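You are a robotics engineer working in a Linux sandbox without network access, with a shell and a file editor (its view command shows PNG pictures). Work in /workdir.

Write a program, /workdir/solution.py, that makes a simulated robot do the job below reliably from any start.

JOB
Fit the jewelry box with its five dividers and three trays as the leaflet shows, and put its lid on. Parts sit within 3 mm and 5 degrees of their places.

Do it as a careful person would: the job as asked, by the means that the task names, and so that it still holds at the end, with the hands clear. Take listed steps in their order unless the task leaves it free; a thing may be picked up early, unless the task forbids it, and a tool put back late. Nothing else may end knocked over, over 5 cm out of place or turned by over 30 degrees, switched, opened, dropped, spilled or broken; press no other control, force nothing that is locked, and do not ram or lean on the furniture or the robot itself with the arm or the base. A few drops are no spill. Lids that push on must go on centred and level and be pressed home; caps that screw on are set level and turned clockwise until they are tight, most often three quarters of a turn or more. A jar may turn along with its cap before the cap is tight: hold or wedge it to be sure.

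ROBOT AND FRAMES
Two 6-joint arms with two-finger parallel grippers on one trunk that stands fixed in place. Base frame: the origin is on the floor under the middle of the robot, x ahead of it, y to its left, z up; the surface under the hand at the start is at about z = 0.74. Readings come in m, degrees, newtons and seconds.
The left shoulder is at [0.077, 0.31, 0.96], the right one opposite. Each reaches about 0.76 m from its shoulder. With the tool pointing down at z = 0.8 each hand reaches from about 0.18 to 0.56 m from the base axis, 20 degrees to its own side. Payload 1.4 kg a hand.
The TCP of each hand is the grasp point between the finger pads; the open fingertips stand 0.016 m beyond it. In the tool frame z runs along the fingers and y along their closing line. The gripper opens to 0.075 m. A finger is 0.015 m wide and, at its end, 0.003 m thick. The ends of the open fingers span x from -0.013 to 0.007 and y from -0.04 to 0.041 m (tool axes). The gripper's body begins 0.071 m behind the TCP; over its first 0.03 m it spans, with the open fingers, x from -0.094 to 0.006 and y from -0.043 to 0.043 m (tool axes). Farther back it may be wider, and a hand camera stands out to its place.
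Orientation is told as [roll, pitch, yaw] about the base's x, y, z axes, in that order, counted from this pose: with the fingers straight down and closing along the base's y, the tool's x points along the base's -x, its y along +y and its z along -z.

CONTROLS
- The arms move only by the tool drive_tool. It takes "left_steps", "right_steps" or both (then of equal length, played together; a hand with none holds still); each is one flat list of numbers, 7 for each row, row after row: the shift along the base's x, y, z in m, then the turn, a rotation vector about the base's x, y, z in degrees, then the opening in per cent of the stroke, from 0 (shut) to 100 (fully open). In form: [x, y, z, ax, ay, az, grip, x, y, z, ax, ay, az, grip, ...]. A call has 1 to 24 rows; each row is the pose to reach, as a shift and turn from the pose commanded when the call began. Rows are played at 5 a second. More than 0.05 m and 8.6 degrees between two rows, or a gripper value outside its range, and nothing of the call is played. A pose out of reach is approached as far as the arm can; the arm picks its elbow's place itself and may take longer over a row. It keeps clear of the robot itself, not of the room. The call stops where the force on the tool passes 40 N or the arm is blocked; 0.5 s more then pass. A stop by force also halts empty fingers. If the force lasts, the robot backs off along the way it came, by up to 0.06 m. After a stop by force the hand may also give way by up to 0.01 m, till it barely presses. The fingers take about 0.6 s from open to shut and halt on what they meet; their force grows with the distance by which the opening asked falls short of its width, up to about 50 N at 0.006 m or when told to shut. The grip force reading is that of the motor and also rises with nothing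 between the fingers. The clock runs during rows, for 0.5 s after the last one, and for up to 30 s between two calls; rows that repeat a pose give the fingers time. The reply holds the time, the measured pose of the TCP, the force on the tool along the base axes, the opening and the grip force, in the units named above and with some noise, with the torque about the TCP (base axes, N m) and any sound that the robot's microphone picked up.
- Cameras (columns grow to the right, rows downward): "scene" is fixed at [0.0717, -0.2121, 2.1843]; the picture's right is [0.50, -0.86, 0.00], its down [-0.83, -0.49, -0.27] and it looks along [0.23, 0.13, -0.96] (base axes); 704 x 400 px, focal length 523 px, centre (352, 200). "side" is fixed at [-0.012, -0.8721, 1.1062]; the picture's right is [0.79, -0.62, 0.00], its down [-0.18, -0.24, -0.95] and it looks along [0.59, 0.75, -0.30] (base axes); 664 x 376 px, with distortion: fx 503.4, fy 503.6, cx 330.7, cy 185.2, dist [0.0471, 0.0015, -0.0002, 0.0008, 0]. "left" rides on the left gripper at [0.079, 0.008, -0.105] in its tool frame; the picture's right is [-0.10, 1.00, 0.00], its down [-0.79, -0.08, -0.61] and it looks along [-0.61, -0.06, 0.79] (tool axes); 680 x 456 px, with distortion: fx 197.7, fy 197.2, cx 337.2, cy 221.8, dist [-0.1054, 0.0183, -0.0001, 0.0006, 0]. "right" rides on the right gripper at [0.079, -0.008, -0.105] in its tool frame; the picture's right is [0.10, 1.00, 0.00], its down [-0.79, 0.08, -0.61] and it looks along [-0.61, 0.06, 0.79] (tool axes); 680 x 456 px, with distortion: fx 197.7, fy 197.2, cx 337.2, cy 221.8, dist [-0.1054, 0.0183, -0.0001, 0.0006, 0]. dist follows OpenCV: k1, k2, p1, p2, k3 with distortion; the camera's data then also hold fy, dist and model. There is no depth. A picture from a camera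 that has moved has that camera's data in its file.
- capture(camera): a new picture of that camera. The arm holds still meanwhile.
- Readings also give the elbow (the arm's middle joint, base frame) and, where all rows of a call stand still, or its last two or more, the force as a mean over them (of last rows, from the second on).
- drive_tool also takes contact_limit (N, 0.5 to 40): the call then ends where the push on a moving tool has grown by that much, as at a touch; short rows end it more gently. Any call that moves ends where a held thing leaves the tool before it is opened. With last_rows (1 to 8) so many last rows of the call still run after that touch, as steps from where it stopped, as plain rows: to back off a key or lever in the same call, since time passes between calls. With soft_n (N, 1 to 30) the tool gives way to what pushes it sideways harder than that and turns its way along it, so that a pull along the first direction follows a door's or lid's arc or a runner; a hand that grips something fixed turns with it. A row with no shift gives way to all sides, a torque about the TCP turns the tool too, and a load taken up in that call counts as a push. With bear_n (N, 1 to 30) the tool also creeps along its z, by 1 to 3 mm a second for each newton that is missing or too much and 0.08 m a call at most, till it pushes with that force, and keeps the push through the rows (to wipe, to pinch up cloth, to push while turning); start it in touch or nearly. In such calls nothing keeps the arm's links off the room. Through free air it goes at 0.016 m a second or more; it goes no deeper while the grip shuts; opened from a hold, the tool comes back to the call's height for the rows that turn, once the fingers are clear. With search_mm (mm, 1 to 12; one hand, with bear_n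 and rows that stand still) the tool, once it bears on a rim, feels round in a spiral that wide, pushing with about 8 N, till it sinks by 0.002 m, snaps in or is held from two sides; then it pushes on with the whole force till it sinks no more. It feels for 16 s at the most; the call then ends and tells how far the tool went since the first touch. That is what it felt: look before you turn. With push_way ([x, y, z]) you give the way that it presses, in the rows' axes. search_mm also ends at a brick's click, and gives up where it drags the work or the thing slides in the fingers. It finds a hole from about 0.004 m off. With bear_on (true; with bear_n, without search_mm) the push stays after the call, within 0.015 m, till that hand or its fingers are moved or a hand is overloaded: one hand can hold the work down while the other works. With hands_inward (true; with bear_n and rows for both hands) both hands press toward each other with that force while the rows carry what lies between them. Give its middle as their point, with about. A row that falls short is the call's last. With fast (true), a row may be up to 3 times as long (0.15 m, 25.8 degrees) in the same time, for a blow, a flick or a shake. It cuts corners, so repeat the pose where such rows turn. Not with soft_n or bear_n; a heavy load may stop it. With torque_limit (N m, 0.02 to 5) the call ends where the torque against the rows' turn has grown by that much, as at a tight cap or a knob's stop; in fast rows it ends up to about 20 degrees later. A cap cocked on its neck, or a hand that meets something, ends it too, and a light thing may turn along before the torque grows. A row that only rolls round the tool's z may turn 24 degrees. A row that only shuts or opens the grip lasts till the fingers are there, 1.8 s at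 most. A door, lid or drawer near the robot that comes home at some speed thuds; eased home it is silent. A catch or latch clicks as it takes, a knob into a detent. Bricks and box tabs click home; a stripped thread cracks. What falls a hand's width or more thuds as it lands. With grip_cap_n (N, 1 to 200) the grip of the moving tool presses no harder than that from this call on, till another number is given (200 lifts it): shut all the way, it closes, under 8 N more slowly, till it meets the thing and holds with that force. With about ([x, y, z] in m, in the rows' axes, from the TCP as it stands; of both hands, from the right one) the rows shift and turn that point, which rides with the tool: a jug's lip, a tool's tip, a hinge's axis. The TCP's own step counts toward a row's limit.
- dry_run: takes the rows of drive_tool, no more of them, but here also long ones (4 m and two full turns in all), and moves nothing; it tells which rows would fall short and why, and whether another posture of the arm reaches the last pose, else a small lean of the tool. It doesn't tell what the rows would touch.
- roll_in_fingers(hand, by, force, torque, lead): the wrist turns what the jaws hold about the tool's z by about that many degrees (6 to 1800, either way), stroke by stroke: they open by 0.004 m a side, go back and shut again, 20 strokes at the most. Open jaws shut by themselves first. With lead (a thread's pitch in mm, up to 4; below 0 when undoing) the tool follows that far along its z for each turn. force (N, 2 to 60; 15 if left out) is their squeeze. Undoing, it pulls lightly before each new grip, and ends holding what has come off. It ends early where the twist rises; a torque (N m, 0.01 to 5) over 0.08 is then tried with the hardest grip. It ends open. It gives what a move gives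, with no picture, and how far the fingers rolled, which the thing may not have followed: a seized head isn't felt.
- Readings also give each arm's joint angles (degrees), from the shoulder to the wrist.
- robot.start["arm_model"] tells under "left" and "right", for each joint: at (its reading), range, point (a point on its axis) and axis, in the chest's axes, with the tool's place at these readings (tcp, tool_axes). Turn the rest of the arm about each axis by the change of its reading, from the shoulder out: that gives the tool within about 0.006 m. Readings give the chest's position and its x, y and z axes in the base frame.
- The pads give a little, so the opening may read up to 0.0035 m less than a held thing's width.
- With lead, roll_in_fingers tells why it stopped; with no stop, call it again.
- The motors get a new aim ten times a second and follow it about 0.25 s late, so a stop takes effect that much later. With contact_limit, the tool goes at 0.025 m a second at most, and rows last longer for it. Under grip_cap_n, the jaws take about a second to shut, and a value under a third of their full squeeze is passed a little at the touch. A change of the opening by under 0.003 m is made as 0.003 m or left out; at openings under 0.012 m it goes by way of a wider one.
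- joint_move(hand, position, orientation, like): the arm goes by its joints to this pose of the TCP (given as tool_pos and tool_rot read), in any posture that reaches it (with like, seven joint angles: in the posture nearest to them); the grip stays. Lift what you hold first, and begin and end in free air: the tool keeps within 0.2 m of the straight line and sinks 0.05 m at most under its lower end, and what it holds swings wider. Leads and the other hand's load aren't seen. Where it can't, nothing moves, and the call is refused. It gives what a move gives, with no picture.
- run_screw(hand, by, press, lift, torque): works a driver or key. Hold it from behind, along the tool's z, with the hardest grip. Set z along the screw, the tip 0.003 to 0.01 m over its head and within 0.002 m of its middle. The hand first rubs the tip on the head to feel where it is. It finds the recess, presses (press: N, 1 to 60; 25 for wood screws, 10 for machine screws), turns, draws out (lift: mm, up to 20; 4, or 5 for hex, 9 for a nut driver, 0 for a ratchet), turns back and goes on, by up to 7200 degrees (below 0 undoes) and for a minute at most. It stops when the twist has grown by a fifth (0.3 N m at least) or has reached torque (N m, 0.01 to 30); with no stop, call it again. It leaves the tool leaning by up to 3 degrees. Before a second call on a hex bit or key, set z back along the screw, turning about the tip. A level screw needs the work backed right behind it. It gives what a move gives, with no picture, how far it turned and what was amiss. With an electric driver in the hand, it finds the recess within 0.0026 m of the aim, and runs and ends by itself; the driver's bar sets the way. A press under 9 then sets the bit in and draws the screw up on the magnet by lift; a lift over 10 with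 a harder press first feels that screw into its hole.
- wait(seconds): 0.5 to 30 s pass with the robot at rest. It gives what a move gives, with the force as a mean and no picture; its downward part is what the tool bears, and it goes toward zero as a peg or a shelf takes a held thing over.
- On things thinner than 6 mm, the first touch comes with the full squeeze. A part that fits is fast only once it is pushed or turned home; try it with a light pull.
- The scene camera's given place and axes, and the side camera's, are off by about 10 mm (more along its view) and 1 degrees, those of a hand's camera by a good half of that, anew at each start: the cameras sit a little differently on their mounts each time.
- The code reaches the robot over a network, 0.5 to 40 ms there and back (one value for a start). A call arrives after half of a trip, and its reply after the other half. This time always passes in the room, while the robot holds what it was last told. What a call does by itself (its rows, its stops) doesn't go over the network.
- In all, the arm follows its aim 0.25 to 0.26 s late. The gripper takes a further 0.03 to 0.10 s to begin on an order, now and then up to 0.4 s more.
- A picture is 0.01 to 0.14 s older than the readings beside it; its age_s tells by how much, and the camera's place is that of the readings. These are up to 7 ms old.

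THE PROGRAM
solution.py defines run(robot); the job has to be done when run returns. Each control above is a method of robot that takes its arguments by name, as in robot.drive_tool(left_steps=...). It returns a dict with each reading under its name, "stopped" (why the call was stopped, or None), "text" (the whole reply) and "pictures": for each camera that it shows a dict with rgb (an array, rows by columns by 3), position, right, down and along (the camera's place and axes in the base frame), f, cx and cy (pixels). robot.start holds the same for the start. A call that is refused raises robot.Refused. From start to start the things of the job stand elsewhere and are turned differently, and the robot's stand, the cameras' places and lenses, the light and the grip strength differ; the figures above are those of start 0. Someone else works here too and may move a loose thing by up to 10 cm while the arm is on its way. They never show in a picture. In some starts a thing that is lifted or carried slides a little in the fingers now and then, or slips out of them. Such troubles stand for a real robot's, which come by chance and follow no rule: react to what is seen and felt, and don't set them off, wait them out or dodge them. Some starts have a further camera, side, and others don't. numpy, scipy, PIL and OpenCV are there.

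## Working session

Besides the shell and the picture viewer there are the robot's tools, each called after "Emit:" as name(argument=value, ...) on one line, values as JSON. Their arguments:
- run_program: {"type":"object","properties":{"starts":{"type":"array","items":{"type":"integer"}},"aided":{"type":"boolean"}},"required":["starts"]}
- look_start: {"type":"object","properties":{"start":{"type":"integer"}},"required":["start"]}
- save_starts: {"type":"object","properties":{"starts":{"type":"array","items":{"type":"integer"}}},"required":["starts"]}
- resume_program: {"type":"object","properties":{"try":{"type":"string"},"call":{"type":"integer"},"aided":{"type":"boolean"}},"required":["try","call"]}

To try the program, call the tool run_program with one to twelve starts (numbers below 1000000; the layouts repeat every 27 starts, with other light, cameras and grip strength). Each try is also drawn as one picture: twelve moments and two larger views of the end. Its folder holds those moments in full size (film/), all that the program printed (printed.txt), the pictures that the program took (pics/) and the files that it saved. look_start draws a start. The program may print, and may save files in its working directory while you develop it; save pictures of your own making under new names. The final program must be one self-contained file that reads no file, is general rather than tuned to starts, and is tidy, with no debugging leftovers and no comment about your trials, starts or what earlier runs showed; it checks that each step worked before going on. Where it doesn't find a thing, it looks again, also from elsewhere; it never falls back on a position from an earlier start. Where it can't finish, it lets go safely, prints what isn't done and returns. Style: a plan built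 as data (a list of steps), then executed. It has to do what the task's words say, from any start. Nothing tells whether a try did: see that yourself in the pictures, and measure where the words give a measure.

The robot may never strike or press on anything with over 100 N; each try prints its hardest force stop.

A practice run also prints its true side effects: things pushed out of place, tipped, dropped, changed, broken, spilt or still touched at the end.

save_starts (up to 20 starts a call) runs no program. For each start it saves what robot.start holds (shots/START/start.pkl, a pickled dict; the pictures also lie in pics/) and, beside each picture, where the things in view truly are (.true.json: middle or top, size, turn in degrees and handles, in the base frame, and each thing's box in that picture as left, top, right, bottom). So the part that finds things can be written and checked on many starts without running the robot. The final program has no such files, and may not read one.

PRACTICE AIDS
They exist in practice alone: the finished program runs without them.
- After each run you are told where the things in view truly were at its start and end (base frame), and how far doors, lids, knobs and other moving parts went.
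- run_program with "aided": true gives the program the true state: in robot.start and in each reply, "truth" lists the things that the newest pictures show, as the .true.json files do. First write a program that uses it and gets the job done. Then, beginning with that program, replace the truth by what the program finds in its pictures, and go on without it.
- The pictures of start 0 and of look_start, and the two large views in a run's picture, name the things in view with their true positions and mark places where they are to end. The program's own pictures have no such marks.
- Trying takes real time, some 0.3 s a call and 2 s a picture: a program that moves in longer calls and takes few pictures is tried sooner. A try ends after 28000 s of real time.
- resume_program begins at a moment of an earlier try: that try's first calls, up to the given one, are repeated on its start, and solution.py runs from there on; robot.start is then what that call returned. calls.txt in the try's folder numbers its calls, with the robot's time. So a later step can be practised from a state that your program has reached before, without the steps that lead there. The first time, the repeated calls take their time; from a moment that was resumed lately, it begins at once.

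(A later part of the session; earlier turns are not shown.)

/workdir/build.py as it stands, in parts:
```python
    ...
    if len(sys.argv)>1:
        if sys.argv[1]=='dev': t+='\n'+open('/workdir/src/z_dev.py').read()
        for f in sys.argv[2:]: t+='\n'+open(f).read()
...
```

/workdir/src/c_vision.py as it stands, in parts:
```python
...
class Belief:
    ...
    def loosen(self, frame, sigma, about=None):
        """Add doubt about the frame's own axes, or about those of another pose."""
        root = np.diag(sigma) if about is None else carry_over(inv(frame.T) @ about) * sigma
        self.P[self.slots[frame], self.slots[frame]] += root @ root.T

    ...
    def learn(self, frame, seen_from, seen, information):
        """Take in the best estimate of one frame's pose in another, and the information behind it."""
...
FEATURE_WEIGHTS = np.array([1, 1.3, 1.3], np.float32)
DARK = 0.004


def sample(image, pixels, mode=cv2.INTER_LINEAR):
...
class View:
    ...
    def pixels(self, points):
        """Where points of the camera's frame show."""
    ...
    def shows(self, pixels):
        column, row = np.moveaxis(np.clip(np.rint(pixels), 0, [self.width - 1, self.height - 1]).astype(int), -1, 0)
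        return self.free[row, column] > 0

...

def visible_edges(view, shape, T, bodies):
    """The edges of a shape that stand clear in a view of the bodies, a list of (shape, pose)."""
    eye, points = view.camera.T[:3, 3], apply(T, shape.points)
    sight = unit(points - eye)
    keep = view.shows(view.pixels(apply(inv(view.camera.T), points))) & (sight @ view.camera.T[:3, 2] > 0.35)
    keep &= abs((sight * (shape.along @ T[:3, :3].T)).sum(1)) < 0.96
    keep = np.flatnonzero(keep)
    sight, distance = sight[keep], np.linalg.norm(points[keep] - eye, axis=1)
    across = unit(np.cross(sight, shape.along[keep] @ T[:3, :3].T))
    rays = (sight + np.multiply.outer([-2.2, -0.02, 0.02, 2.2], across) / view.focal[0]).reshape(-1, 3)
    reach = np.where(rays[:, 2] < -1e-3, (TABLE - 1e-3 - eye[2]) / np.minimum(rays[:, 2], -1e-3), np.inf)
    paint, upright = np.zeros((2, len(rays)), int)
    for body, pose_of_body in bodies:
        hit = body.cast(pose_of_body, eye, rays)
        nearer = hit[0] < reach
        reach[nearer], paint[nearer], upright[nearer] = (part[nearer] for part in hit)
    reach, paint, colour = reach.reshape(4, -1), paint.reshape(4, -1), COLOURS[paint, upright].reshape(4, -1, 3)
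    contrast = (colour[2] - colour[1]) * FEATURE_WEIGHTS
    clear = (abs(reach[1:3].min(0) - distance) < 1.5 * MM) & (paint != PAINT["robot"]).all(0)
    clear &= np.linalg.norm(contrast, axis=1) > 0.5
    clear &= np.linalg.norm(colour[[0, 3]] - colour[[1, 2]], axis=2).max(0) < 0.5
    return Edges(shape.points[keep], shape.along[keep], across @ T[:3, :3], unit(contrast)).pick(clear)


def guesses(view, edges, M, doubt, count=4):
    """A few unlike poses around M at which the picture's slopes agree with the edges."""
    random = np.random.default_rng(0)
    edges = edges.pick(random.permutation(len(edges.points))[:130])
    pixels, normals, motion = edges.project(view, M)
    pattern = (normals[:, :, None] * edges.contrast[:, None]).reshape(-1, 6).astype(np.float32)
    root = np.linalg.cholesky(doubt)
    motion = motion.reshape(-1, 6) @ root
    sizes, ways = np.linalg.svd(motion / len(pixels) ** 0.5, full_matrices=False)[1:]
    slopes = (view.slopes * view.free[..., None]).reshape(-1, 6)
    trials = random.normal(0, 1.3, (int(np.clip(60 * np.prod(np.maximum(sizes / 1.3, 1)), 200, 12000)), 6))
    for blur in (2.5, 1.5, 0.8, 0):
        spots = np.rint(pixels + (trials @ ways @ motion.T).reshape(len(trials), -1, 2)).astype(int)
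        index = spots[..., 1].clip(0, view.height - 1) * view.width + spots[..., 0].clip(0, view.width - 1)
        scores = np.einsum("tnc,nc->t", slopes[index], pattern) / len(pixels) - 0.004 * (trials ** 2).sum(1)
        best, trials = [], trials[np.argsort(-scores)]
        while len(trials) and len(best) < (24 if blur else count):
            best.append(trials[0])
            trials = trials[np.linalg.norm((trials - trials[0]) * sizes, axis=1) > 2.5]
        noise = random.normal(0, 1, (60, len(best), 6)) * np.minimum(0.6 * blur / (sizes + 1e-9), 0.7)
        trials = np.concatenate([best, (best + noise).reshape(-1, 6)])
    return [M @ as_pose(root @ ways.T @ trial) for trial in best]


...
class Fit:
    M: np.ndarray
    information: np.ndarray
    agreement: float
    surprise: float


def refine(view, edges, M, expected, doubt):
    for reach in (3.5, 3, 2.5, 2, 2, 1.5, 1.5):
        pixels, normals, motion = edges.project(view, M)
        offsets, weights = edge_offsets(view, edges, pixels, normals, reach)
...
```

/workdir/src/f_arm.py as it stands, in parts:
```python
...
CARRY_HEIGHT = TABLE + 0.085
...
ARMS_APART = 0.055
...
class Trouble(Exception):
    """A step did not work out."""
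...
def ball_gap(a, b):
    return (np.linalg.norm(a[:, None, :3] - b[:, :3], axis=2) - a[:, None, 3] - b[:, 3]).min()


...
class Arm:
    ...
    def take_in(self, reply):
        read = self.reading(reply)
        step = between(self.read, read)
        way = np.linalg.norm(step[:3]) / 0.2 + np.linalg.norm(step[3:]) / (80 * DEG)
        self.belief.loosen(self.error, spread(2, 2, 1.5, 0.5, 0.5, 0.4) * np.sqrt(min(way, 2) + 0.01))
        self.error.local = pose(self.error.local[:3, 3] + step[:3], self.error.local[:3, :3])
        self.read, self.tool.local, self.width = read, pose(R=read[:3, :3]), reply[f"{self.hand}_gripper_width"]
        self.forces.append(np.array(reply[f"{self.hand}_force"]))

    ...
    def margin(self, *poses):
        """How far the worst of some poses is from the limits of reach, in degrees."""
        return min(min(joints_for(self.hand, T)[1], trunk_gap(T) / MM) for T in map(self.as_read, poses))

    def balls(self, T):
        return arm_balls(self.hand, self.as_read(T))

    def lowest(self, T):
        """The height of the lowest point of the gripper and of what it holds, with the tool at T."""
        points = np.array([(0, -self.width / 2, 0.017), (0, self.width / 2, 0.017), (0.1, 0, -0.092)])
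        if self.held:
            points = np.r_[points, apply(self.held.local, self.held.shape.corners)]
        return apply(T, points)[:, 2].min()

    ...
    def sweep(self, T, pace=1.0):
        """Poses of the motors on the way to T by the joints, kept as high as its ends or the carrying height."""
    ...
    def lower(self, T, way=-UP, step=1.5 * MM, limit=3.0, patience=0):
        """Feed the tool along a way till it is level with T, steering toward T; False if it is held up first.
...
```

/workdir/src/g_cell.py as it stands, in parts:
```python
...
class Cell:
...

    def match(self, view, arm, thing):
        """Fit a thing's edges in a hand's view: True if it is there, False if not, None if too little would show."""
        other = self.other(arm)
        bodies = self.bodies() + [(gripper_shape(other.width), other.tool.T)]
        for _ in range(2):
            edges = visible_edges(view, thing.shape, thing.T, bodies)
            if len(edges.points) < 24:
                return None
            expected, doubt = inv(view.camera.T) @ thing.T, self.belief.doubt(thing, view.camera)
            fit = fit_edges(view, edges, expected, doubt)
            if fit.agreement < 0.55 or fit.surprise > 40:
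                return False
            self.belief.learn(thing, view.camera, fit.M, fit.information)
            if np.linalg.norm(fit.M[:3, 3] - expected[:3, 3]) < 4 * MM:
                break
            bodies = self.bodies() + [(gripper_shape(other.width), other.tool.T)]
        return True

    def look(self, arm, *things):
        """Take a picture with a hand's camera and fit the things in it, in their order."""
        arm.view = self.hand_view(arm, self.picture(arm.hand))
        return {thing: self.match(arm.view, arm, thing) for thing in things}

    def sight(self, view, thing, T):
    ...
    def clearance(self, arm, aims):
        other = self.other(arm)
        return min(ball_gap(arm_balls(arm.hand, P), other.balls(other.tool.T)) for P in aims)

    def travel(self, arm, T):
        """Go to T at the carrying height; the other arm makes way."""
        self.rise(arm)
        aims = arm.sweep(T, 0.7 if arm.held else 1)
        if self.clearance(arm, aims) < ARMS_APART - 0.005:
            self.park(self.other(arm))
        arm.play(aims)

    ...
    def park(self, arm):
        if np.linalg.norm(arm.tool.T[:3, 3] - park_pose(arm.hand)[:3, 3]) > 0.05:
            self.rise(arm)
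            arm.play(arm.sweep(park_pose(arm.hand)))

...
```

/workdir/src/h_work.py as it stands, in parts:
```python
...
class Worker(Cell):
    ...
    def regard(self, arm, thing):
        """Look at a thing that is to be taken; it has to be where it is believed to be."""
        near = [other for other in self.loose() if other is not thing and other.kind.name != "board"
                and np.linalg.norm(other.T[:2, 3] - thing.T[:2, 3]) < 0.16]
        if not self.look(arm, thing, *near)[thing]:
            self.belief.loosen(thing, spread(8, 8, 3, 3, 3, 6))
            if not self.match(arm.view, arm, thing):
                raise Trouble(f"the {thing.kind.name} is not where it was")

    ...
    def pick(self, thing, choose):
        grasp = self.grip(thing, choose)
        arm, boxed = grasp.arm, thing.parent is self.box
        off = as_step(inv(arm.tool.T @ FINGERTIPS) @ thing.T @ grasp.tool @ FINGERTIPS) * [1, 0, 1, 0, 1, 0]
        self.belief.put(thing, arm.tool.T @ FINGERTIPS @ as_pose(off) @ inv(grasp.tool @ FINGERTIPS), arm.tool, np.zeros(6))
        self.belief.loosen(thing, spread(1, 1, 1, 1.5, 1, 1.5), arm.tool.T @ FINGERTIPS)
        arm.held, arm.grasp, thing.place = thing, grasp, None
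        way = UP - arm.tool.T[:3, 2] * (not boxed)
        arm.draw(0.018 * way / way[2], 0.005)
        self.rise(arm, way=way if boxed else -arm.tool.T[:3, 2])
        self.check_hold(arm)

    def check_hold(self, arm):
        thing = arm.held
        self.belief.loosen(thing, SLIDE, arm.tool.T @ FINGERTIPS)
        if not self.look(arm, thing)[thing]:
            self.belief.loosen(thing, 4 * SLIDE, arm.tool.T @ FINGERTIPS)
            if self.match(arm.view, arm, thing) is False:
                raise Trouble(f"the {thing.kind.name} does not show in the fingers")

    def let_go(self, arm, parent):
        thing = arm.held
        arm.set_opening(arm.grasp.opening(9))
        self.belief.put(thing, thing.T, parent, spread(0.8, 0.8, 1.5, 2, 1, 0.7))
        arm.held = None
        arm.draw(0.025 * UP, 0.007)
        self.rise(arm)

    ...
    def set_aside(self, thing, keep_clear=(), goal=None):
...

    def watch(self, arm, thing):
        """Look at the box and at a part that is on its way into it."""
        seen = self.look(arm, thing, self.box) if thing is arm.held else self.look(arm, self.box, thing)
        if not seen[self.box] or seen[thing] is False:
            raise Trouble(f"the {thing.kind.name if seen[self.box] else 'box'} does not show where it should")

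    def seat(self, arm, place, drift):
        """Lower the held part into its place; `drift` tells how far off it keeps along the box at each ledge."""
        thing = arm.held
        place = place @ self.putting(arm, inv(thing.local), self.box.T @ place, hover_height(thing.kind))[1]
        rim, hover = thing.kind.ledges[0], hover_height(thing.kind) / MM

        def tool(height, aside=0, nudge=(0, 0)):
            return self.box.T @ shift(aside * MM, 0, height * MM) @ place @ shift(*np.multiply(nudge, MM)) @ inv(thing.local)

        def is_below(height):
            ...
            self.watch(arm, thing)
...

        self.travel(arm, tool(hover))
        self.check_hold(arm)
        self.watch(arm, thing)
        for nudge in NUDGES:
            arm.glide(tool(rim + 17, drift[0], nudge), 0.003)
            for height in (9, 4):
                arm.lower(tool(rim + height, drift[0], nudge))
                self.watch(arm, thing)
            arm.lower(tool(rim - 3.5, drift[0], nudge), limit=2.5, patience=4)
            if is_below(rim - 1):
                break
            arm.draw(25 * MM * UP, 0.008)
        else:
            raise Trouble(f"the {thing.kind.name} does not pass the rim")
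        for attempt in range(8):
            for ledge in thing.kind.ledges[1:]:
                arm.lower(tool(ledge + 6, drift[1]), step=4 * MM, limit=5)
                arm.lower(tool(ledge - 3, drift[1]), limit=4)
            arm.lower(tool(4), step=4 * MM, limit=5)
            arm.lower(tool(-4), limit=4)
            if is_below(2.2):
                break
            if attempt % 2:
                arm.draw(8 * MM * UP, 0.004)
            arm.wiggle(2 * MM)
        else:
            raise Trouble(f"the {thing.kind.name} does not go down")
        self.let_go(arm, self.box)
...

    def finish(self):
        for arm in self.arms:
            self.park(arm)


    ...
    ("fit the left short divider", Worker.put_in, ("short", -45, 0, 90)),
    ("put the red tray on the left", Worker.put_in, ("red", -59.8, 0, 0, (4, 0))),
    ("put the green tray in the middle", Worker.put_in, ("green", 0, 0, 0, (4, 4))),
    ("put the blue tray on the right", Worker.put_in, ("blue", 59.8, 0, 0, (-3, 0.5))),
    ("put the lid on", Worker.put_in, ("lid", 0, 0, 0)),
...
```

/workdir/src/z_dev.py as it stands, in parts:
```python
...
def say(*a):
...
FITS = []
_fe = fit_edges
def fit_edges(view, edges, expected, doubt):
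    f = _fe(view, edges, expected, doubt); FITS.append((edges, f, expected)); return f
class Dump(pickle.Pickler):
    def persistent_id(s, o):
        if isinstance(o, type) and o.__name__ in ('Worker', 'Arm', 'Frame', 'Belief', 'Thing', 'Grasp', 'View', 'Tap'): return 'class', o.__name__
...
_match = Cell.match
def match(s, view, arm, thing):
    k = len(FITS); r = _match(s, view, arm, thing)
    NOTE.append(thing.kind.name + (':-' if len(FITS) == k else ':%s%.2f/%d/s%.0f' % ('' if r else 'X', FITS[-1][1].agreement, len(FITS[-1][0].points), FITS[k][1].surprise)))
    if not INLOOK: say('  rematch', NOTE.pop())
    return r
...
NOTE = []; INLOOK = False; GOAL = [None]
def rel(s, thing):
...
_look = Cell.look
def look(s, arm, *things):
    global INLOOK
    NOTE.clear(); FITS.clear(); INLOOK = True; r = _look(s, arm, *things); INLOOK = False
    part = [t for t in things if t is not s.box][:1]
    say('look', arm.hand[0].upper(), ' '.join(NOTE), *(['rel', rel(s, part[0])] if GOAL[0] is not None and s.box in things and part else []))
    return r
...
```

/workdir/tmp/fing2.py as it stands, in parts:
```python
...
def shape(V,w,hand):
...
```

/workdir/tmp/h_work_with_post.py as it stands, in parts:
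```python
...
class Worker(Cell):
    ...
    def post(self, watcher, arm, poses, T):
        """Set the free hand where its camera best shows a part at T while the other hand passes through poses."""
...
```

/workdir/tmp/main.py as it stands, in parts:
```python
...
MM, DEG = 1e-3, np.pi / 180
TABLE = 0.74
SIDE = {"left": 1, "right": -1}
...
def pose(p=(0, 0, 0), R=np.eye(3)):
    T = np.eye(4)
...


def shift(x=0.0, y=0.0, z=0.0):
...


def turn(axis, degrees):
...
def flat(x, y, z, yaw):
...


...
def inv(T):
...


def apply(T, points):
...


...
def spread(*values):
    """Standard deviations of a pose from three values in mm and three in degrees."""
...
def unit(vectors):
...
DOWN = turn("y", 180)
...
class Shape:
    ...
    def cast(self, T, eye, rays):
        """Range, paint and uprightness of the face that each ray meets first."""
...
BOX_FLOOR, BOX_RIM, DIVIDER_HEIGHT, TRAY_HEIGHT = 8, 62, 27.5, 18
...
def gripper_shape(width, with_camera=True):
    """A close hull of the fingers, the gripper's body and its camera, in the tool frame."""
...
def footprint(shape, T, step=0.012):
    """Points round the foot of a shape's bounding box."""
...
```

```bash
cd /workdir; S=1.3 python tmp/t_v.py 016_start0 5,81,111 box,long; python - <<'E'
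import cv2,numpy as np
im=cv2.imread('/workdir/tmp/a.png'); h=im.shape[0]//3
cv2.imwrite('/workdir/tmp/a.png',np.vstack([im[k*h:k*h+int(h*.65)] for k in range(3)]))
E
```

```text
#0   rematch box:X0.47/492/s7
#0   rematch long:0.81/110/s1
#0   rematch long:X0.44/163/s1
#0   rematch box:0.91/315/s1
#0   rematch long:-
#0   rematch long:0.94/117/s0
#0   rematch box:0.93/279/s0
#0   rematch long:-
#0   rematch long:X0.52/118/s3
```

View /workdir/tmp/a.png

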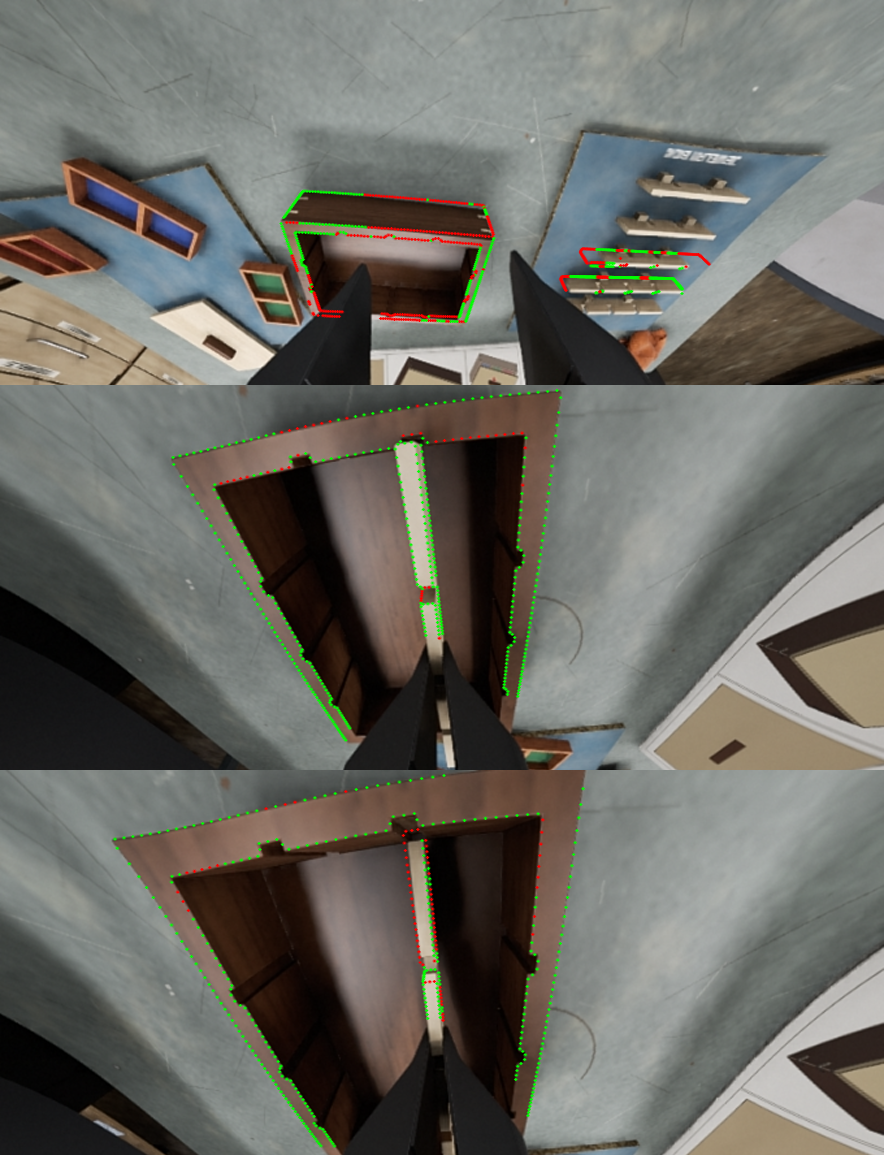

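```bash
cd /workdir; awk '/put_in \(.red/,/put_in \(.lid/' runs/016_start11/say.txt | grep -v "lower\|truth" | cut -c1-170; echo; grep -v "look" runs/016_start5/say.txt | cut -c1-200 | grep -v "approach\|survey\|gripped\|truth\|put_in" | awk '{ if ($2=="lower" && $3=="True") print $1,$2,$3,$4; else print}' | tail -42; grep truth runs/016_start5/say.txt | tail -1
```

```text
#364 ==== put_in ('red', -59.8, 0, 0, (4, 0)) t=352 real=343
#364 approach red right pitch 20 roll 0 w 5.6 cost 0.4 [ 379.8 -306.8  744.6] 35
#366 look R red:0.91/413/s12 blue:1.00/54/s0
#368 look R red:0.90/433/s1 blue:-
#378 look R red:0.79/440/s1 blue:-
#379 gripped w 4.9 miss [-0.5 -1.7  0.8  0.4  0.2  0.1] err [-0.3 10.4 -5.4  0.3  1.4 -3.6]
#382 look R red:0.87/401/s0
#382 hold [-0.2  0.  -0.5 -0.2 -0.7  0.1] w 4.9
#386 look R red:0.77/411/s0
#386 hold [-0.2 -0.1 -0.5 -0.2 -0.9  0. ] w 4.9
#387 look R red:0.78/413/s0 box:0.83/151/s11 rel [ 9.8  8.4 54.9  0.1 -2.3 -0.3]
#393 look R red:0.80/349/s0 box:0.78/139/s9 rel [ 6.3  0.9 31.9 -0.3 -0.2 -0. ]
#397 look R red:0.80/384/s0 box:0.79/137/s1 rel [ 5.2  0.6 28.3 -0.2 -0.1 -0. ]
#403 look R red:0.82/325/s0 box:0.83/150/s1 rel [ 3.3  0.6 23.9  0.1  0.  -0. ]
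#419 look R red:0.78/408/s3 box:0.89/225/s4 rel [-0.2 -0.1  0.4  0.1 -0.2 -0.1]
#423 look R box:0.94/243/s7 red:0.77/438/s4 rel [-0.8 -0.6  0.  -0.4 -0.7  0.2]
#423 ==== put_in ('green', 0, 0, 0, (4, 4)) t=407 real=397
#423 approach green left pitch 10 roll 0 w 5.6 cost 0.0 [297.3 -36.9 739. ] 24
#428 look L green:0.98/495/s11 box:0.91/188/s3
#428 approach green left pitch 10 roll 0 w 5.6 cost 0.0 [297.8 -36.  739.8] 23
#431 look L green:0.95/439/s4 box:0.99/130/s7
#433 look L green:0.97/462/s3 box:0.86/110/s1
#443 look L green:0.98/409/s4 box:0.98/97/s1
#444 gripped w 4.9 miss [-1.   0.3 -0.5  0.1 -0.   0.1] err [-2.7 -6.4 -1.2 -3.7 -2.6 -0.2]
#447 look L green:0.99/404/s0
#447 hold [ 1.4 -0.2  0.6  0.1  0.1 -0.1] w 4.9
#450 look L green:0.88/389/s0
#450 hold [ 1.7 -0.2  0.3  0.1 -0.1 -0.2] w 4.9
#451 look L green:0.88/386/s0 box:0.63/252/s11 rel [-8.2  6.5 54.5  0.7  1.3  1. ]
#460 look L green:0.83/380/s0 box:0.67/232/s5 rel [ 3.8  0.7 35.2  0.3 -0.1  0.5]
#464 look L green:0.83/384/s0 box:0.72/233/s1 rel [ 4.6 -0.1 30.5  0.2 -0.   0.2]
#470 look L green:0.85/410/s1 box:0.79/283/s1 rel [ 4.2 -0.  23.4  0.1  0.1 -0.2]
#484 look L green:0.97/343/s1 box:0.84/350/s1 rel [ 0.9 -0.4  0.4 -0.2  0.3  0.2]
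#488 look L box:0.88/283/s2 green:0.94/399/s4 rel [ 1.  -0.8  0.2 -0.6  0.6 -0. ]
#488 ==== put_in ('blue', 59.8, 0, 0, (-3, 0.5)) t=479 real=461
#488 approach blue right pitch 10 roll 0 w 5.6 cost 0.0 [ 458.2 -210.7  743.2] 89
#490 look R blue:0.98/365/s3
#492 look R blue:0.98/325/s0
#502 look R blue:0.93/289/s3
#503 gripped w 4.9 miss [ 2.2 -0.8  0.2  0.1  0.3  0.3] err [ 1.7  3.  -7.4 -1.5  2.  -3.2]
#506 look R blue:0.90/378/s0
#506 hold [-2.8 -0.1 -0.3  0.1 -0.7  0. ] w 4.9
#509 look R blue:0.92/373/s0
#509 hold [-2.7 -0.1 -0.2  0.1 -0.7  0.1] w 4.9
#510 look R blue:0.90/376/s0 box:0.94/230/s5 rel [-0.6  5.7 58.6  1.3  0.7  0.3]
#519 look R blue:0.81/349/s0 box:0.96/246/s1 rel [-3.   0.2 35.7  0.   0.   0.1]
#523 look R blue:0.82/376/s0 box:0.96/270/s1 rel [-2.9  0.2 30.4 -0.  -0.1  0.1]
#529 look R blue:0.90/296/s0 box:0.97/231/s0 rel [-2.3 -0.  22.8 -0.1 -0.4 -0.4]
#533 look R blue:0.92/304/s0 box:0.97/277/s3 rel [-1.6 -0.4 18.3  0.2 -0.5  0.2]
#533    wiggle
#537 look R blue:0.94/305/s0 box:0.99/279/s2 rel [-2.3  0.7 17.6  0.1  0.3  0.2]
#538    wiggle
#551 look R blue:0.93/183/s0 box:0.96/299/s0 rel [ 0.3 -0.5  0.4 -0.  -0.2 -0. ]
#555 look R box:0.98/314/s3 blue:0.98/247/s1 rel [ 0.9 -0.4  0.5 -0.1 -0.1  0.2]
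#555 ==== put_in ('lid', 0, 0, 0) t=546 real=530

#184 hold [-0.8 -0.5 -0.7  0.1  0.3 -0.1] w 5.3
#187 hold [-0.7 -0.4 -0.9  0.3  0.5 -0.1] w 5.3
#207 lower True 6
#232    lower False 4 0.2,-0.3,1.0|0.0 f2.8 ; -0.2,0.1,0.6|0.0 f5.4 F [-2.3  2.3  5.4]
#255 hold [ 0.1 -0.5 -0.1  0.   0.2 -0.2] w 5.3
#258 hold [ 0.2 -0.3 -0.4  0.2  0.7 -0.1] w 5.3
#277 lower True 5
#302    lower False 4 0.3,-0.1,0.4|0.0 f2.5 ; 0.5,-0.3,0.1|-0.0 f6.5 F [0.9 0.2 7.1]
#325 hold [ 0.3 -0.4 -0.4 -0.1  0.5 -0.1] w 5.3
#328 hold [ 0.2 -0.3 -0.4  0.1  0.6 -0.1] w 5.3
#350    lower False 7 0.4,0.3,56.5|0.1 f-0.3 ; 0.2,0.6,54.8|0.1 f0.9 ; 0.4,0.8,54.0|-0.3 f4.5 ; 0.0,0.7,54.1|-0.2 f4.7 ; 0.2,0.7,54.2|-0.3 f4.4 ; 0.1,0.7,54.2|-0.2 f3.3 ; 0.4,0.4,54.2|-0.3 f2.9 F [ 1.
#372 lower True 6
#396    lower False 3 -0.2,0.0,1.0|-0.0 f2.2 ; -0.4,0.1,0.7|0.1 f5.6 F [-2.9  1.3  5.6]
#419 hold [ 1.5 -0.3 -0.9  0.  -1.1 -0.3] w 5.0
#423 hold [ 1.4 -0.3 -0.8 -0.1 -1.  -0.4] w 5.0
#437 lower True 4
#451    lower False 1 1.2,0.8,-0.5|-0.1 f8.0 F [3.1 2.5 7.1]
#475 hold [-1.2 -0.2 -1.   0.1 -0.7 -0.1] w 5.0
#477 hold [-1.1 -0.2 -1.1 -0.1 -0.8 -0.3] w 5.0
#495 lower True 8
#506    lower False 1 1.3,-0.4,0.6|-0.1 f5.8 F [1.  1.5 5.6]
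#529 hold [-0.4 -0.2 -0.6 -0.3 -0.1 -0.4] w 5.0
#531 hold [-0.3 -0.3 -0.7 -0.3 -0.2 -0.4] w 5.0
#550 lower True 5
#554    lower False 3 -1.6,-0.5,18.7|-0.0 f1.8 ; -1.3,-0.4,18.0|-0.0 f6.0 F [1.7 1.5 6.4]
#554    lower False 0  F [1.7 1.5 6.4]
#554    lower False 0  F [1.7 1.5 6.4]
#555    wiggle
#557    lower False 1 -3.1,0.5,17.4|-0.1 f6.3 F [1.2 1.  6.7]
#557    lower False 0  F [1.2 1.  6.7]
#557    lower False 0  F [1.2 1.  6.7]
#559    wiggle
#572    lower False 2 0.2,-0.9,3.1|0.1 f-0.7 ; -0.3,-0.9,0.8|0.2 f5.8 F [1.7 2.2 6.2]
#596 hold [ 2.9  0.2 -1.3  0.3  0.7 -0.4] w 13.7
#599 hold [ 3.2  0.  -1.4  0.3  0.8 -0.4] w 13.7
#606 PRINT put the lid on: the box does not show where it should
#613 hold [ 3.1 -0.1 -1.4  0.3  0.8 -0.4] w 13.7
#614 PRINT put the lid on: the box does not show where it should
#618 !! stopped in row 24 (right hand): the held thing left the tool; the commanded pose is now the measured one ["right joints allow a turn about the tool's z of: [150.0, -90.0]", 'stopped in row 24 
#618 PRINT put the lid on: the right arm stopped: stopped in row 24 (right hand): the held thing left the tool; the commanded pose is now the measured one
#619 PRINT not done: put the lid on
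#619 PRINT end t=628 real=608
#577 truth [('long ', -0.7, 21.2, 22.0, 0), ('long ', -0.5, -20.4, 22.0, 0), ('short', 45.5, 0.9, 22.0, 0), ('short', -0.2, 1.0, 22.0, 0), ('short', -44.7, 0.2, 22.0, 0), ('red-l', -59.8, -0.4, 45.0, 0), ('green', 1.8, 1.3, 45.0, 0), ('blue-', 60.0, -0.6, 45.0, 0)]
```

```bash
cd /workdir; python - <<'E'
p='src/c_vision.py'; s=open(p).read()
s=s.replace('''def visible_edges(view, shape, T, bodies):
    """The edges of a shape that stand clear in a view of the bodies, a list of (shape, pose)."""
    eye, points = view.camera.T[:3, 3], apply(T, shape.points)
    sight = unit(points - eye)
    keep = view.shows(view.pixels(apply(inv(view.camera.T), points))) & (sight @ view.camera.T[:3, 2] > 0.35)
''','''def visible_edges(view, camera, shape, T, bodies):
    """The edges of a shape that stand clear in a view of the bodies, a list of (shape, pose), from a camera pose."""
    eye, points = camera[:3, 3], apply(T, shape.points)
    sight = unit(points - eye)
    keep = view.shows(view.pixels(apply(inv(camera), points))) & (sight @ camera[:3, 2] > 0.35)
''')
s=s.replace('''    random = np.random.default_rng(0)
    edges = edges.pick(random.permutation''','''    edges = edges.pick(RANDOM.permutation''').replace("trials = random.normal","trials = RANDOM.normal").replace("noise = random.normal","noise = RANDOM.normal")
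s=s.replace("DARK = 0.004\n","DARK = 0.004\nRANDOM = np.random.default_rng(0)\n")
s=s.replace('''def fit_edges(view, edges, expected, doubt):
    fits = [refine(view, edges, M, expected, doubt) for M in guesses(view, edges, expected, doubt)]
    return max(fits, key=lambda fit: fit.agreement - 0.004 * fit.surprise)
''','''def fit_edges(view, edges, expected, doubt, around=None):
    """The best fit of edges to a view, sought in the whole range of doubt or closer around a pose."""
    starts = guesses(view, edges, expected, doubt) if around is None else [around] + guesses(view, edges, around, doubt / 9)
    return max((refine(view, edges, M, expected, doubt) for M in starts), key=Fit.merit)
''')
s=s.replace('''    surprise: float

''','''    surprise: float

    def merit(self):
        return self.agreement - 0.004 * self.surprise

''')
open(p,'w').write(s)

p='src/g_cell.py'; s=open(p).read()
a=s.index('    def match('); b=s.index('    def look(')
s=s[:a]+'''    def match(self, view, arm, thing):
        """Fit a thing's edges in a hand's view: True if it is there, False if not, None if too little would show."""
        other = self.other(arm)
        bodies = self.bodies() + [(gripper_shape(other.width), other.tool.T)]
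        expected, doubt = inv(view.camera.T) @ thing.T, self.belief.doubt(thing, view.camera)
        fits = []
        for around in (False, True, False, True):
            M = fits[-1].M if around else expected
            edges = visible_edges(view, thing.T @ inv(M), thing.shape, thing.T, bodies)
            if len(edges.points) < 24:
                break
            fits.append(fit_edges(view, edges, expected, doubt, M if around else None))
            if fits[-1].agreement > 0.72 and (around or np.linalg.norm(fits[-1].M[:3, 3] - M[:3, 3]) < 4 * MM):
                break
        if not fits:
            return None
        fit = max(fits[1::2] or fits, key=Fit.merit)
        if fit.agreement < 0.58 or fit.surprise > 40:
            return False
        self.belief.learn(thing, view.camera, fit.M, fit.information)
        return True

'''+s[b:]
open(p,'w').write(s)

p='src/f_arm.py'; s=open(p).read()
s=s.replace("spread(2, 2, 1.5, 0.5, 0.5, 0.4) * np.sqrt(min(way, 2) + 0.01)","spread(2.8, 2.8, 2, 0.7, 0.7, 0.5) * np.sqrt(min(way, 2.5) + 0.005)")
open(p,'w').write(s)

p='src/h_work.py'; s=open(p).read()
s=s.replace("self.belief.loosen(thing, spread(8, 8, 3, 3, 3, 6))","self.belief.loosen(thing, spread(8, 8, *thing.kind.slack, 6))")
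a=s.index('    def watch('); b=s.index('    def seat(')
s=s[:a]+'''    def post(self, watcher, arm, poses):
        """Set the free hand where it best sees the box and the held part, which passes through tool poses."""
        view, thing, box = watcher.view, arm.held, self.box
        T = poses[1] @ thing.local
        points = np.r_[apply(T, thing.shape.points[::len(thing.shape.points) // 20]),
                       apply(box.T, footprint(box.shape, shift(z=BOX_RIM * MM), 0.06)[:-1])]
        busy, holder = np.concatenate([arm.balls(P) for P in poses]), gripper_shape(arm.width)

        def worth(P):
            C = P @ watcher.camera.local
            rays, local = points - C[:3, 3], apply(inv(C), points)
            shown = view.shows(view.pixels(local)) & (unit(local)[:, 2] > 0.45)
            shown &= holder.cast(poses[1], C[:3, 3], rays)[0] > 1
            broadside = np.linalg.norm(np.cross(unit(rays), T[:3, 0]), axis=1)
            return (shown * broadside / np.linalg.norm(rays, axis=1)).sum()

        def is_safe(P):
            return (watcher.margin(P) > 4 and ball_gap(watcher.balls(P), busy) > ARMS_APART + 0.008
                    and self.clearance(watcher, watcher.sweep(P)) > ARMS_APART)

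        options = [(1.25 * worth(watcher.tool.T), watcher.tool.T)]
        for bearing, distance, skew, pitch in itertools.product(
                range(60, 161, 20), np.arange(0.18, 0.4, 0.04), range(-50, 51, 25), (0, 25)):
            eye = flat(*box.T[:2, 3], TABLE + 0.2, SIDE[watcher.hand] * bearing) @ shift(x=distance)
            P = eye @ turn("z", 180 + skew) @ turn("y", -pitch) @ DOWN @ pose(-watcher.camera.local[:3, 3])
            P = shift(z=max(0, CARRY_HEIGHT - watcher.lowest(P))) @ P
            options.append((worth(P), P))
        best = next((P for _, P in sorted(options, key=lambda option: -option[0]) if is_safe(P)), None)
        if best is not None and best is not options[0][1]:
            watcher.opening = 0.012
            self.travel(watcher, best)

    def watch(self, arm, thing):
        """Look at the box and at a part on its way into it with both hands."""
        own = self.look(arm, thing, self.box) if thing is arm.held else self.look(arm, self.box, thing)
        other = self.other(arm)
        second = self.look(other, self.box)
        second[thing] = second[self.box] and self.match(other.view, other, thing)
        if not (own[self.box] or second[self.box]):
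            raise Trouble("the box does not show where it should")
        if own[thing] is False and not second[thing]:
            raise Trouble(f"the {thing.kind.name} does not show where it should")

'''+s[b:]
s=s.replace('''        self.check_hold(arm)
        self.watch(arm, thing)
''','''        self.check_hold(arm)
        self.post(self.other(arm), arm, [tool(hover), tool(rim), tool(0)])
        self.watch(arm, thing)
''')
s=s.replace("arm.lower(tool(rim - 3.5, drift[0], nudge), limit=2.5, patience=4)\n            if is_below(rim - 1):","arm.lower(tool(rim - 5.5, drift[0], nudge), limit=2.5, patience=4)\n            if is_below(rim - 2.5):")
s=s.replace('''                arm.lower(tool(ledge - 3, drift[1]), limit=4)
            arm.lower(tool(4), step=4 * MM, limit=5)
''','''                arm.lower(tool(ledge - 3, drift[1]), limit=3.5, patience=3)
            arm.lower(tool(8), step=4 * MM, limit=5)
''')
s=s.replace('("red", -59.8, 0, 0, (4, 0))','("red", -60.2, 0, 0, (3, 0))').replace('("green", 0, 0, 0, (4, 4))','("green", -0.6, 0, 0, (3, 2))').replace('("blue", 59.8, 0, 0, (-3, 0.5))','("blue", 59.8, 0, 0, (-1.5, 0.8))')
s=s.replace('''    def finish(self):
        for arm in self.arms:
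            self.park(arm)
''','''    def put_down(self, arm):
        """Put a held part on a free place, or failing that on whatever lies below."""
        try:
            self.set_aside(arm.held)
        except Trouble:
            if arm.held:
                arm.lower(shift(z=TABLE - 0.01 - arm.lowest(arm.tool.T)) @ arm.tool.T, step=4 * MM)
                self.let_go(arm, None)

    def finish(self):
        for arm in self.arms:
            if arm.held:
                self.put_down(arm)
            self.park(arm)
''')
open(p,'w').write(s)

p='src/z_dev.py'; s=open(p).read()
s=s.replace('''def fit_edges(view, edges, expected, doubt):
    f = _fe(view, edges, expected, doubt); FITS''','''def fit_edges(view, edges, expected, doubt, around=None):
    f = _fe(view, edges, expected, doubt, around); FITS''')
s=s.replace("""':%s%.2f/%d/s%.0f' % ('' if r else 'X', FITS[-1][1].agreement, len(FITS[-1][0].points), FITS[k][1].surprise)))
    if not INLOOK: say('  rematch', NOTE.pop())""","""':%s%.2f/%d/s%.0f' % ('' if r else 'X', FITS[-1][1].agreement, len(FITS[-1][0].points), FITS[-1][1].surprise) + '+' * (len(FITS) - k - 1)))
    if not INLOOK: say('  rematch', NOTE.pop(), *(['rel', rel(s, thing)] if GOAL[0] is not None and thing is not s.box else []))""")
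open(p,'w').write(s)
E
python build.py dev; S=1.3 python tmp/t_v.py 016_start0 5,16 box
```

```text
1593 lines
#0   rematch box:0.83/472/s8+
#0   rematch box:0.83/473/s6+
```

Emit:
run_program(starts=[0,1,2,7,17,22], aided=true)

```text
start 0: the program ran to its end; ended at 660 s after 694 calls; force stops 0; side effects: none; picture: runs/017_start0/film.png
truly, at the start (base frame, m): jewelry box middle [0.486, -0.009, 0.771], turned -102.0 degrees; long divider middle [0.557, 0.311, 0.763], turned -97.0 degrees; long divider middle [0.604, 0.306, 0.763], turned -97.0 degrees; short divider middle [0.414, 0.328, 0.763], turned -97.0 degrees; short divider middle [0.461, 0.322, 0.763], turned -97.0 degrees; short divider middle [0.509, 0.317, 0.763], turned -97.0 degrees; red-lined tray middle [0.432, -0.477, 0.756], turned -172.0 degrees; green-lined tray middle [0.54, -0.197, 0.758], turned -105.0 degrees; blue-lined tray middle [0.392, -0.286, 0.758], turned -50.0 degrees; jewelry box lid middle [0.648, -0.368, 0.766], turned 12.0 degrees; tray board middle [0.52, -0.313, 0.744], turned -87.0 degrees; divider board middle [0.533, 0.314, 0.749], turned -97.0 degrees
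truly, at the end (base frame, m): jewelry box middle [0.432, 0.021, 0.771], turned -89.0 degrees; long divider middle [0.453, 0.021, 0.762], turned 91.0 degrees; long divider middle [0.412, 0.021, 0.762], turned -89.0 degrees; short divider middle [0.433, -0.024, 0.762], turned -179.0 degrees; short divider middle [0.433, 0.021, 0.762], turned -179.0 degrees; short divider middle [0.432, 0.066, 0.762], turned -179.0 degrees; red-lined tray middle [0.432, 0.081, 0.785], turned -89.0 degrees; green-lined tray middle [0.432, 0.019, 0.785], turned -89.0 degrees; blue-lined tray middle [0.432, -0.039, 0.785], turned 91.0 degrees; jewelry box lid middle [0.432, 0.022, 0.814], turned 91.0 degrees; tray board middle [0.52, -0.313, 0.744], turned -87.0 degrees; divider board middle [0.536, 0.314, 0.749], turned -96.0 degrees
#694 done
#694 end t=660 real=779

start 1: the program ran to its end; ended at 637 s after 676 calls; force stops 0; side effects: none; picture: runs/017_start1/film.png
truly, at the start (base frame, m): jewelry box middle [0.503, 0.11, 0.771], turned -72.0 degrees; long divider middle [0.594, 0.389, 0.763], turned -92.0 degrees; long divider middle [0.642, 0.387, 0.763], turned -92.0 degrees; short divider middle [0.45, 0.395, 0.763], turned -92.0 degrees; short divider middle [0.498, 0.393, 0.763], turned -92.0 degrees; short divider middle [0.546, 0.391, 0.763], turned -92.0 degrees; red-lined tray middle [0.545, -0.28, 0.758], turned 35.0 degrees; green-lined tray middle [0.683, 0.01, 0.749], turned -117.0 degrees; blue-lined tray middle [0.471, -0.121, 0.758], turned 48.0 degrees; jewelry box lid middle [0.706, -0.259, 0.766], turned 78.0 degrees; tray board middle [0.579, -0.215, 0.744], turned -92.0 degrees
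truly, at the end (base frame, m): jewelry box middle [0.382, 0.072, 0.771], turned -78.0 degrees; long divider middle [0.402, 0.076, 0.762], turned -78.0 degrees; long divider middle [0.362, 0.068, 0.762], turned -78.0 degrees; short divider middle [0.392, 0.028, 0.762], turned -168.0 degrees; short divider middle [0.383, 0.072, 0.762], turned -168.0 degrees; short divider middle [0.373, 0.116, 0.762], turned 12.0 degrees; red-lined tray middle [0.37, 0.13, 0.785], turned 102.0 degrees; green-lined tray middle [0.383, 0.073, 0.785], turned -78.0 degrees; blue-lined tray middle [0.396, 0.013, 0.785], turned 102.0 degrees; jewelry box lid middle [0.697, -0.26, 0.766], turned 78.0 degrees; tray board middle [0.579, -0.215, 0.744], turned -92.0 degrees; jewelry box leaflet middle [0.87, 0.08, 0.873], turned -90.0 degrees; divider board middle [0.571, 0.389, 0.749], turned -92.0 degrees
#636 put the lid on: the fingers missed the lid
#656 put the lid on: the fingers missed the lid
#675 put the lid on: the fingers missed the lid
#676 Traceback (most recent call last):
  File "solution.py", line 1591, in run
    try: _run(TAP)
         ~~~~^^^^^
  File "solution.py", line 1480, in run
    worker.finish()
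    ~~~~~~~~~~~~~^^
  File "solution.py", line 1446, in finish
    self.park(arm)
    ~~~~~~~~~^^^^^
  File "solution.py", line 1026, in park
    self.rise(arm)
    ~~~~~~~~~^^^^^
  File "solution.py", line 1022, in rise
    arm.draw(lift - UP * arm.lag()[2], 0.02)
    ~~~~~~~~^^^^^^^^^^^^^^^^^^^^^^^^^^^^^^^^
  File "solution.py", line 829, in draw
    self.play(line(self.aim, pose(way) @ self.aim, step))
    ~~~~~~~~~^^^^^^^^^^^^^^^^^^^^^^^^^^^^^^^^^^^^^^^^^^^^
  File "solution.py", line 1515, in g
    r = f(s, *a, **k)
  File "solution.py", line 804, in play
    raise Trouble(f"the {self.hand} arm stopped: {reply['stopped'] or 'out of reach'}")
<run_path>.Trouble: the right arm stopped: stopped in row 4 (right hand): the held thing left the tool; the commanded pose is now the measured one

#676 end t=637 real=715

start 2: the program ran to its end; ended at 826 s after 860 calls; force stops 0; side effects: none; picture: runs/017_start2/film.png
truly, at the start (base frame, m): jewelry box middle [0.514, 0.123, 0.771], turned -97.0 degrees; long divider middle [0.541, 0.443, 0.763], turned -104.0 degrees; long divider middle [0.588, 0.432, 0.763], turned -104.0 degrees; short divider middle [0.402, 0.477, 0.763], turned -104.0 degrees; short divider middle [0.448, 0.466, 0.763], turned -104.0 degrees; short divider middle [0.495, 0.454, 0.763], turned -104.0 degrees; red-lined tray middle [0.319, 0.011, 0.754], turned 88.0 degrees; green-lined tray middle [0.347, -0.091, 0.757], turned -65.0 degrees; blue-lined tray middle [0.562, -0.108, 0.758], turned 162.0 degrees; jewelry box lid middle [0.386, -0.319, 0.764], turned -111.0 degrees; tray board middle [0.507, -0.162, 0.744], turned -93.0 degrees; divider board middle [0.518, 0.449, 0.749], turned -104.0 degrees
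truly, at the end (base frame, m): jewelry box middle [0.326, 0.093, 0.771], turned -91.0 degrees; long divider middle [0.347, 0.093, 0.762], turned 89.0 degrees; long divider middle [0.306, 0.093, 0.762], turned 89.0 degrees; short divider middle [0.326, 0.048, 0.762], turned 179.0 degrees; short divider middle [0.327, 0.093, 0.762], turned 179.0 degrees; short divider middle [0.327, 0.138, 0.762], turned 179.0 degrees; red-lined tray middle [0.328, 0.153, 0.785], turned -91.0 degrees; green-lined tray middle [0.326, 0.093, 0.785], turned -91.0 degrees; blue-lined tray middle [0.326, 0.033, 0.785], turned -91.0 degrees; jewelry box lid middle [0.327, 0.099, 0.817], turned -92.0 degrees; divider board middle [0.52, 0.448, 0.749], turned -104.0 degrees
#860 done
#860 end t=826 real=980

start 7: the program ran to its end; ended at 647 s after 671 calls; force stops 0; side effects: jewelry lid is still touched; picture: runs/017_start7/film.png
truly, at the start (base frame, m): jewelry box middle [0.554, 0.078, 0.771], turned -104.0 degrees; long divider middle [0.602, 0.389, 0.763], turned -91.0 degrees; long divider middle [0.65, 0.388, 0.763], turned -91.0 degrees; short divider middle [0.458, 0.39, 0.763], turned -91.0 degrees; short divider middle [0.506, 0.389, 0.763], turned -91.0 degrees; short divider middle [0.554, 0.389, 0.763], turned -91.0 degrees; red-lined tray middle [0.491, -0.358, 0.758], turned 80.0 degrees; green-lined tray middle [0.381, -0.096, 0.754], turned -93.0 degrees; blue-lined tray middle [0.443, -0.235, 0.758], turned -2.0 degrees; jewelry box lid middle [0.721, -0.269, 0.766], turned 130.0 degrees; tray board middle [0.578, -0.224, 0.744], turned -91.0 degrees
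truly, at the end (base frame, m): jewelry box middle [0.377, 0.064, 0.771], turned -77.0 degrees; long divider middle [0.397, 0.068, 0.762], turned -77.0 degrees; long divider middle [0.357, 0.059, 0.762], turned -77.0 degrees; short divider middle [0.388, 0.02, 0.762], turned -167.0 degrees; short divider middle [0.378, 0.064, 0.762], turned -167.0 degrees; short divider middle [0.367, 0.108, 0.762], turned 13.0 degrees; red-lined tray middle [0.363, 0.121, 0.785], turned 103.0 degrees; green-lined tray middle [0.377, 0.063, 0.785], turned -77.0 degrees; blue-lined tray middle [0.392, 0.006, 0.785], turned 103.0 degrees; jewelry box lid middle [0.236, -0.501, 0.956], turned 71.0 degrees; divider board middle [0.575, 0.387, 0.749], turned -91.0 degrees
#630 put the lid on: the fingers missed the lid
#650 put the lid on: the fingers missed the lid
#669 put the lid on: the fingers missed the lid
#671 not done: put the lid on
#671 end t=647 real=737

start 17: the program ran to its end; ended at 739 s after 710 calls; force stops 0; side effects: none; picture: runs/017_start17/film.png
truly, at the start (base frame, m): jewelry box middle [0.521, 0.017, 0.771], turned -87.0 degrees; long divider middle [0.546, 0.301, 0.763], turned -93.0 degrees; long divider middle [0.594, 0.298, 0.763], turned -93.0 degrees; short divider middle [0.402, 0.307, 0.763], turned -93.0 degrees; short divider middle [0.45, 0.305, 0.763], turned -93.0 degrees; short divider middle [0.498, 0.303, 0.763], turned -93.0 degrees; red-lined tray middle [0.489, -0.344, 0.758], turned 141.0 degrees; green-lined tray middle [0.369, -0.094, 0.749], turned 161.0 degrees; blue-lined tray middle [0.536, -0.555, 0.749], turned 91.0 degrees; jewelry box lid middle [0.68, -0.387, 0.766], turned -119.0 degrees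; divider board middle [0.522, 0.302, 0.749], turned -93.0 degrees; tray board middle [0.53, -0.325, 0.744], turned -90.0 degrees
truly, at the end (base frame, m): jewelry box middle [0.403, 0.021, 0.771], turned -101.0 degrees; long divider middle [0.424, 0.017, 0.762], turned -101.0 degrees; long divider middle [0.383, 0.025, 0.762], turned 79.0 degrees; short divider middle [0.395, -0.023, 0.762], turned 169.0 degrees; short divider middle [0.403, 0.021, 0.762], turned 169.0 degrees; short divider middle [0.413, 0.065, 0.762], turned 169.0 degrees; red-lined tray middle [0.415, 0.08, 0.785], turned -101.0 degrees; green-lined tray middle [0.403, 0.02, 0.785], turned 79.0 degrees; blue-lined tray middle [0.393, -0.038, 0.785], turned -101.0 degrees; jewelry box lid middle [0.68, -0.387, 0.766], turned -119.0 degrees; tray board middle [0.53, -0.325, 0.744], turned -90.0 degrees; divider board middle [0.524, 0.301, 0.749], turned -93.0 degrees
#672 put the lid on: the lid is not where it was
#691 put the lid on: the lid is not where it was
#708 put the lid on: the fingers did not get round the lid
#710 not done: put the lid on
#710 end t=740 real=816

start 22: the program ran to its end; ended at 678 s after 702 calls; force stops 0; side effects: none; picture: runs/017_start22/film.png
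truly, at the start (base frame, m): jewelry box middle [0.466, 0.167, 0.771], turned -78.0 degrees; long divider middle [0.55, 0.446, 0.763], turned -90.0 degrees; long divider middle [0.598, 0.446, 0.763], turned -90.0 degrees; short divider middle [0.406, 0.445, 0.763], turned -90.0 degrees; short divider middle [0.454, 0.445, 0.763], turned -90.0 degrees; short divider middle [0.502, 0.445, 0.763], turned -90.0 degrees; red-lined tray middle [0.299, -0.308, 0.749], turned 48.0 degrees; green-lined tray middle [0.462, -0.025, 0.755], turned 91.0 degrees; blue-lined tray middle [0.453, -0.177, 0.758], turned -90.0 degrees; jewelry box lid middle [0.692, -0.216, 0.766], turned -30.0 degrees; tray board middle [0.535, -0.177, 0.744], turned -90.0 degrees; divider board middle [0.526, 0.446, 0.749], turned -90.0 degrees
truly, at the end (base frame, m): jewelry box middle [0.364, 0.113, 0.771], turned -78.0 degrees; long divider middle [0.384, 0.118, 0.762], turned -78.0 degrees; long divider middle [0.344, 0.109, 0.762], turned -78.0 degrees; short divider middle [0.373, 0.069, 0.762], turned -168.0 degrees; short divider middle [0.364, 0.113, 0.762], turned -168.0 degrees; short divider middle [0.355, 0.157, 0.762], turned -168.0 degrees; red-lined tray middle [0.352, 0.171, 0.785], turned 102.0 degrees; green-lined tray middle [0.364, 0.113, 0.785], turned 102.0 degrees; blue-lined tray middle [0.376, 0.056, 0.785], turned -78.0 degrees; jewelry box lid middle [0.36, 0.119, 0.819], turned 102.0 degrees; divider board middle [0.528, 0.446, 0.749], turned -90.0 degrees
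#25 slide the box within reach of both arms: the box is not where it was
#465 put the red tray on the left: the right arm stopped: out of reach
#702 done
#702 end t=678 real=815
```

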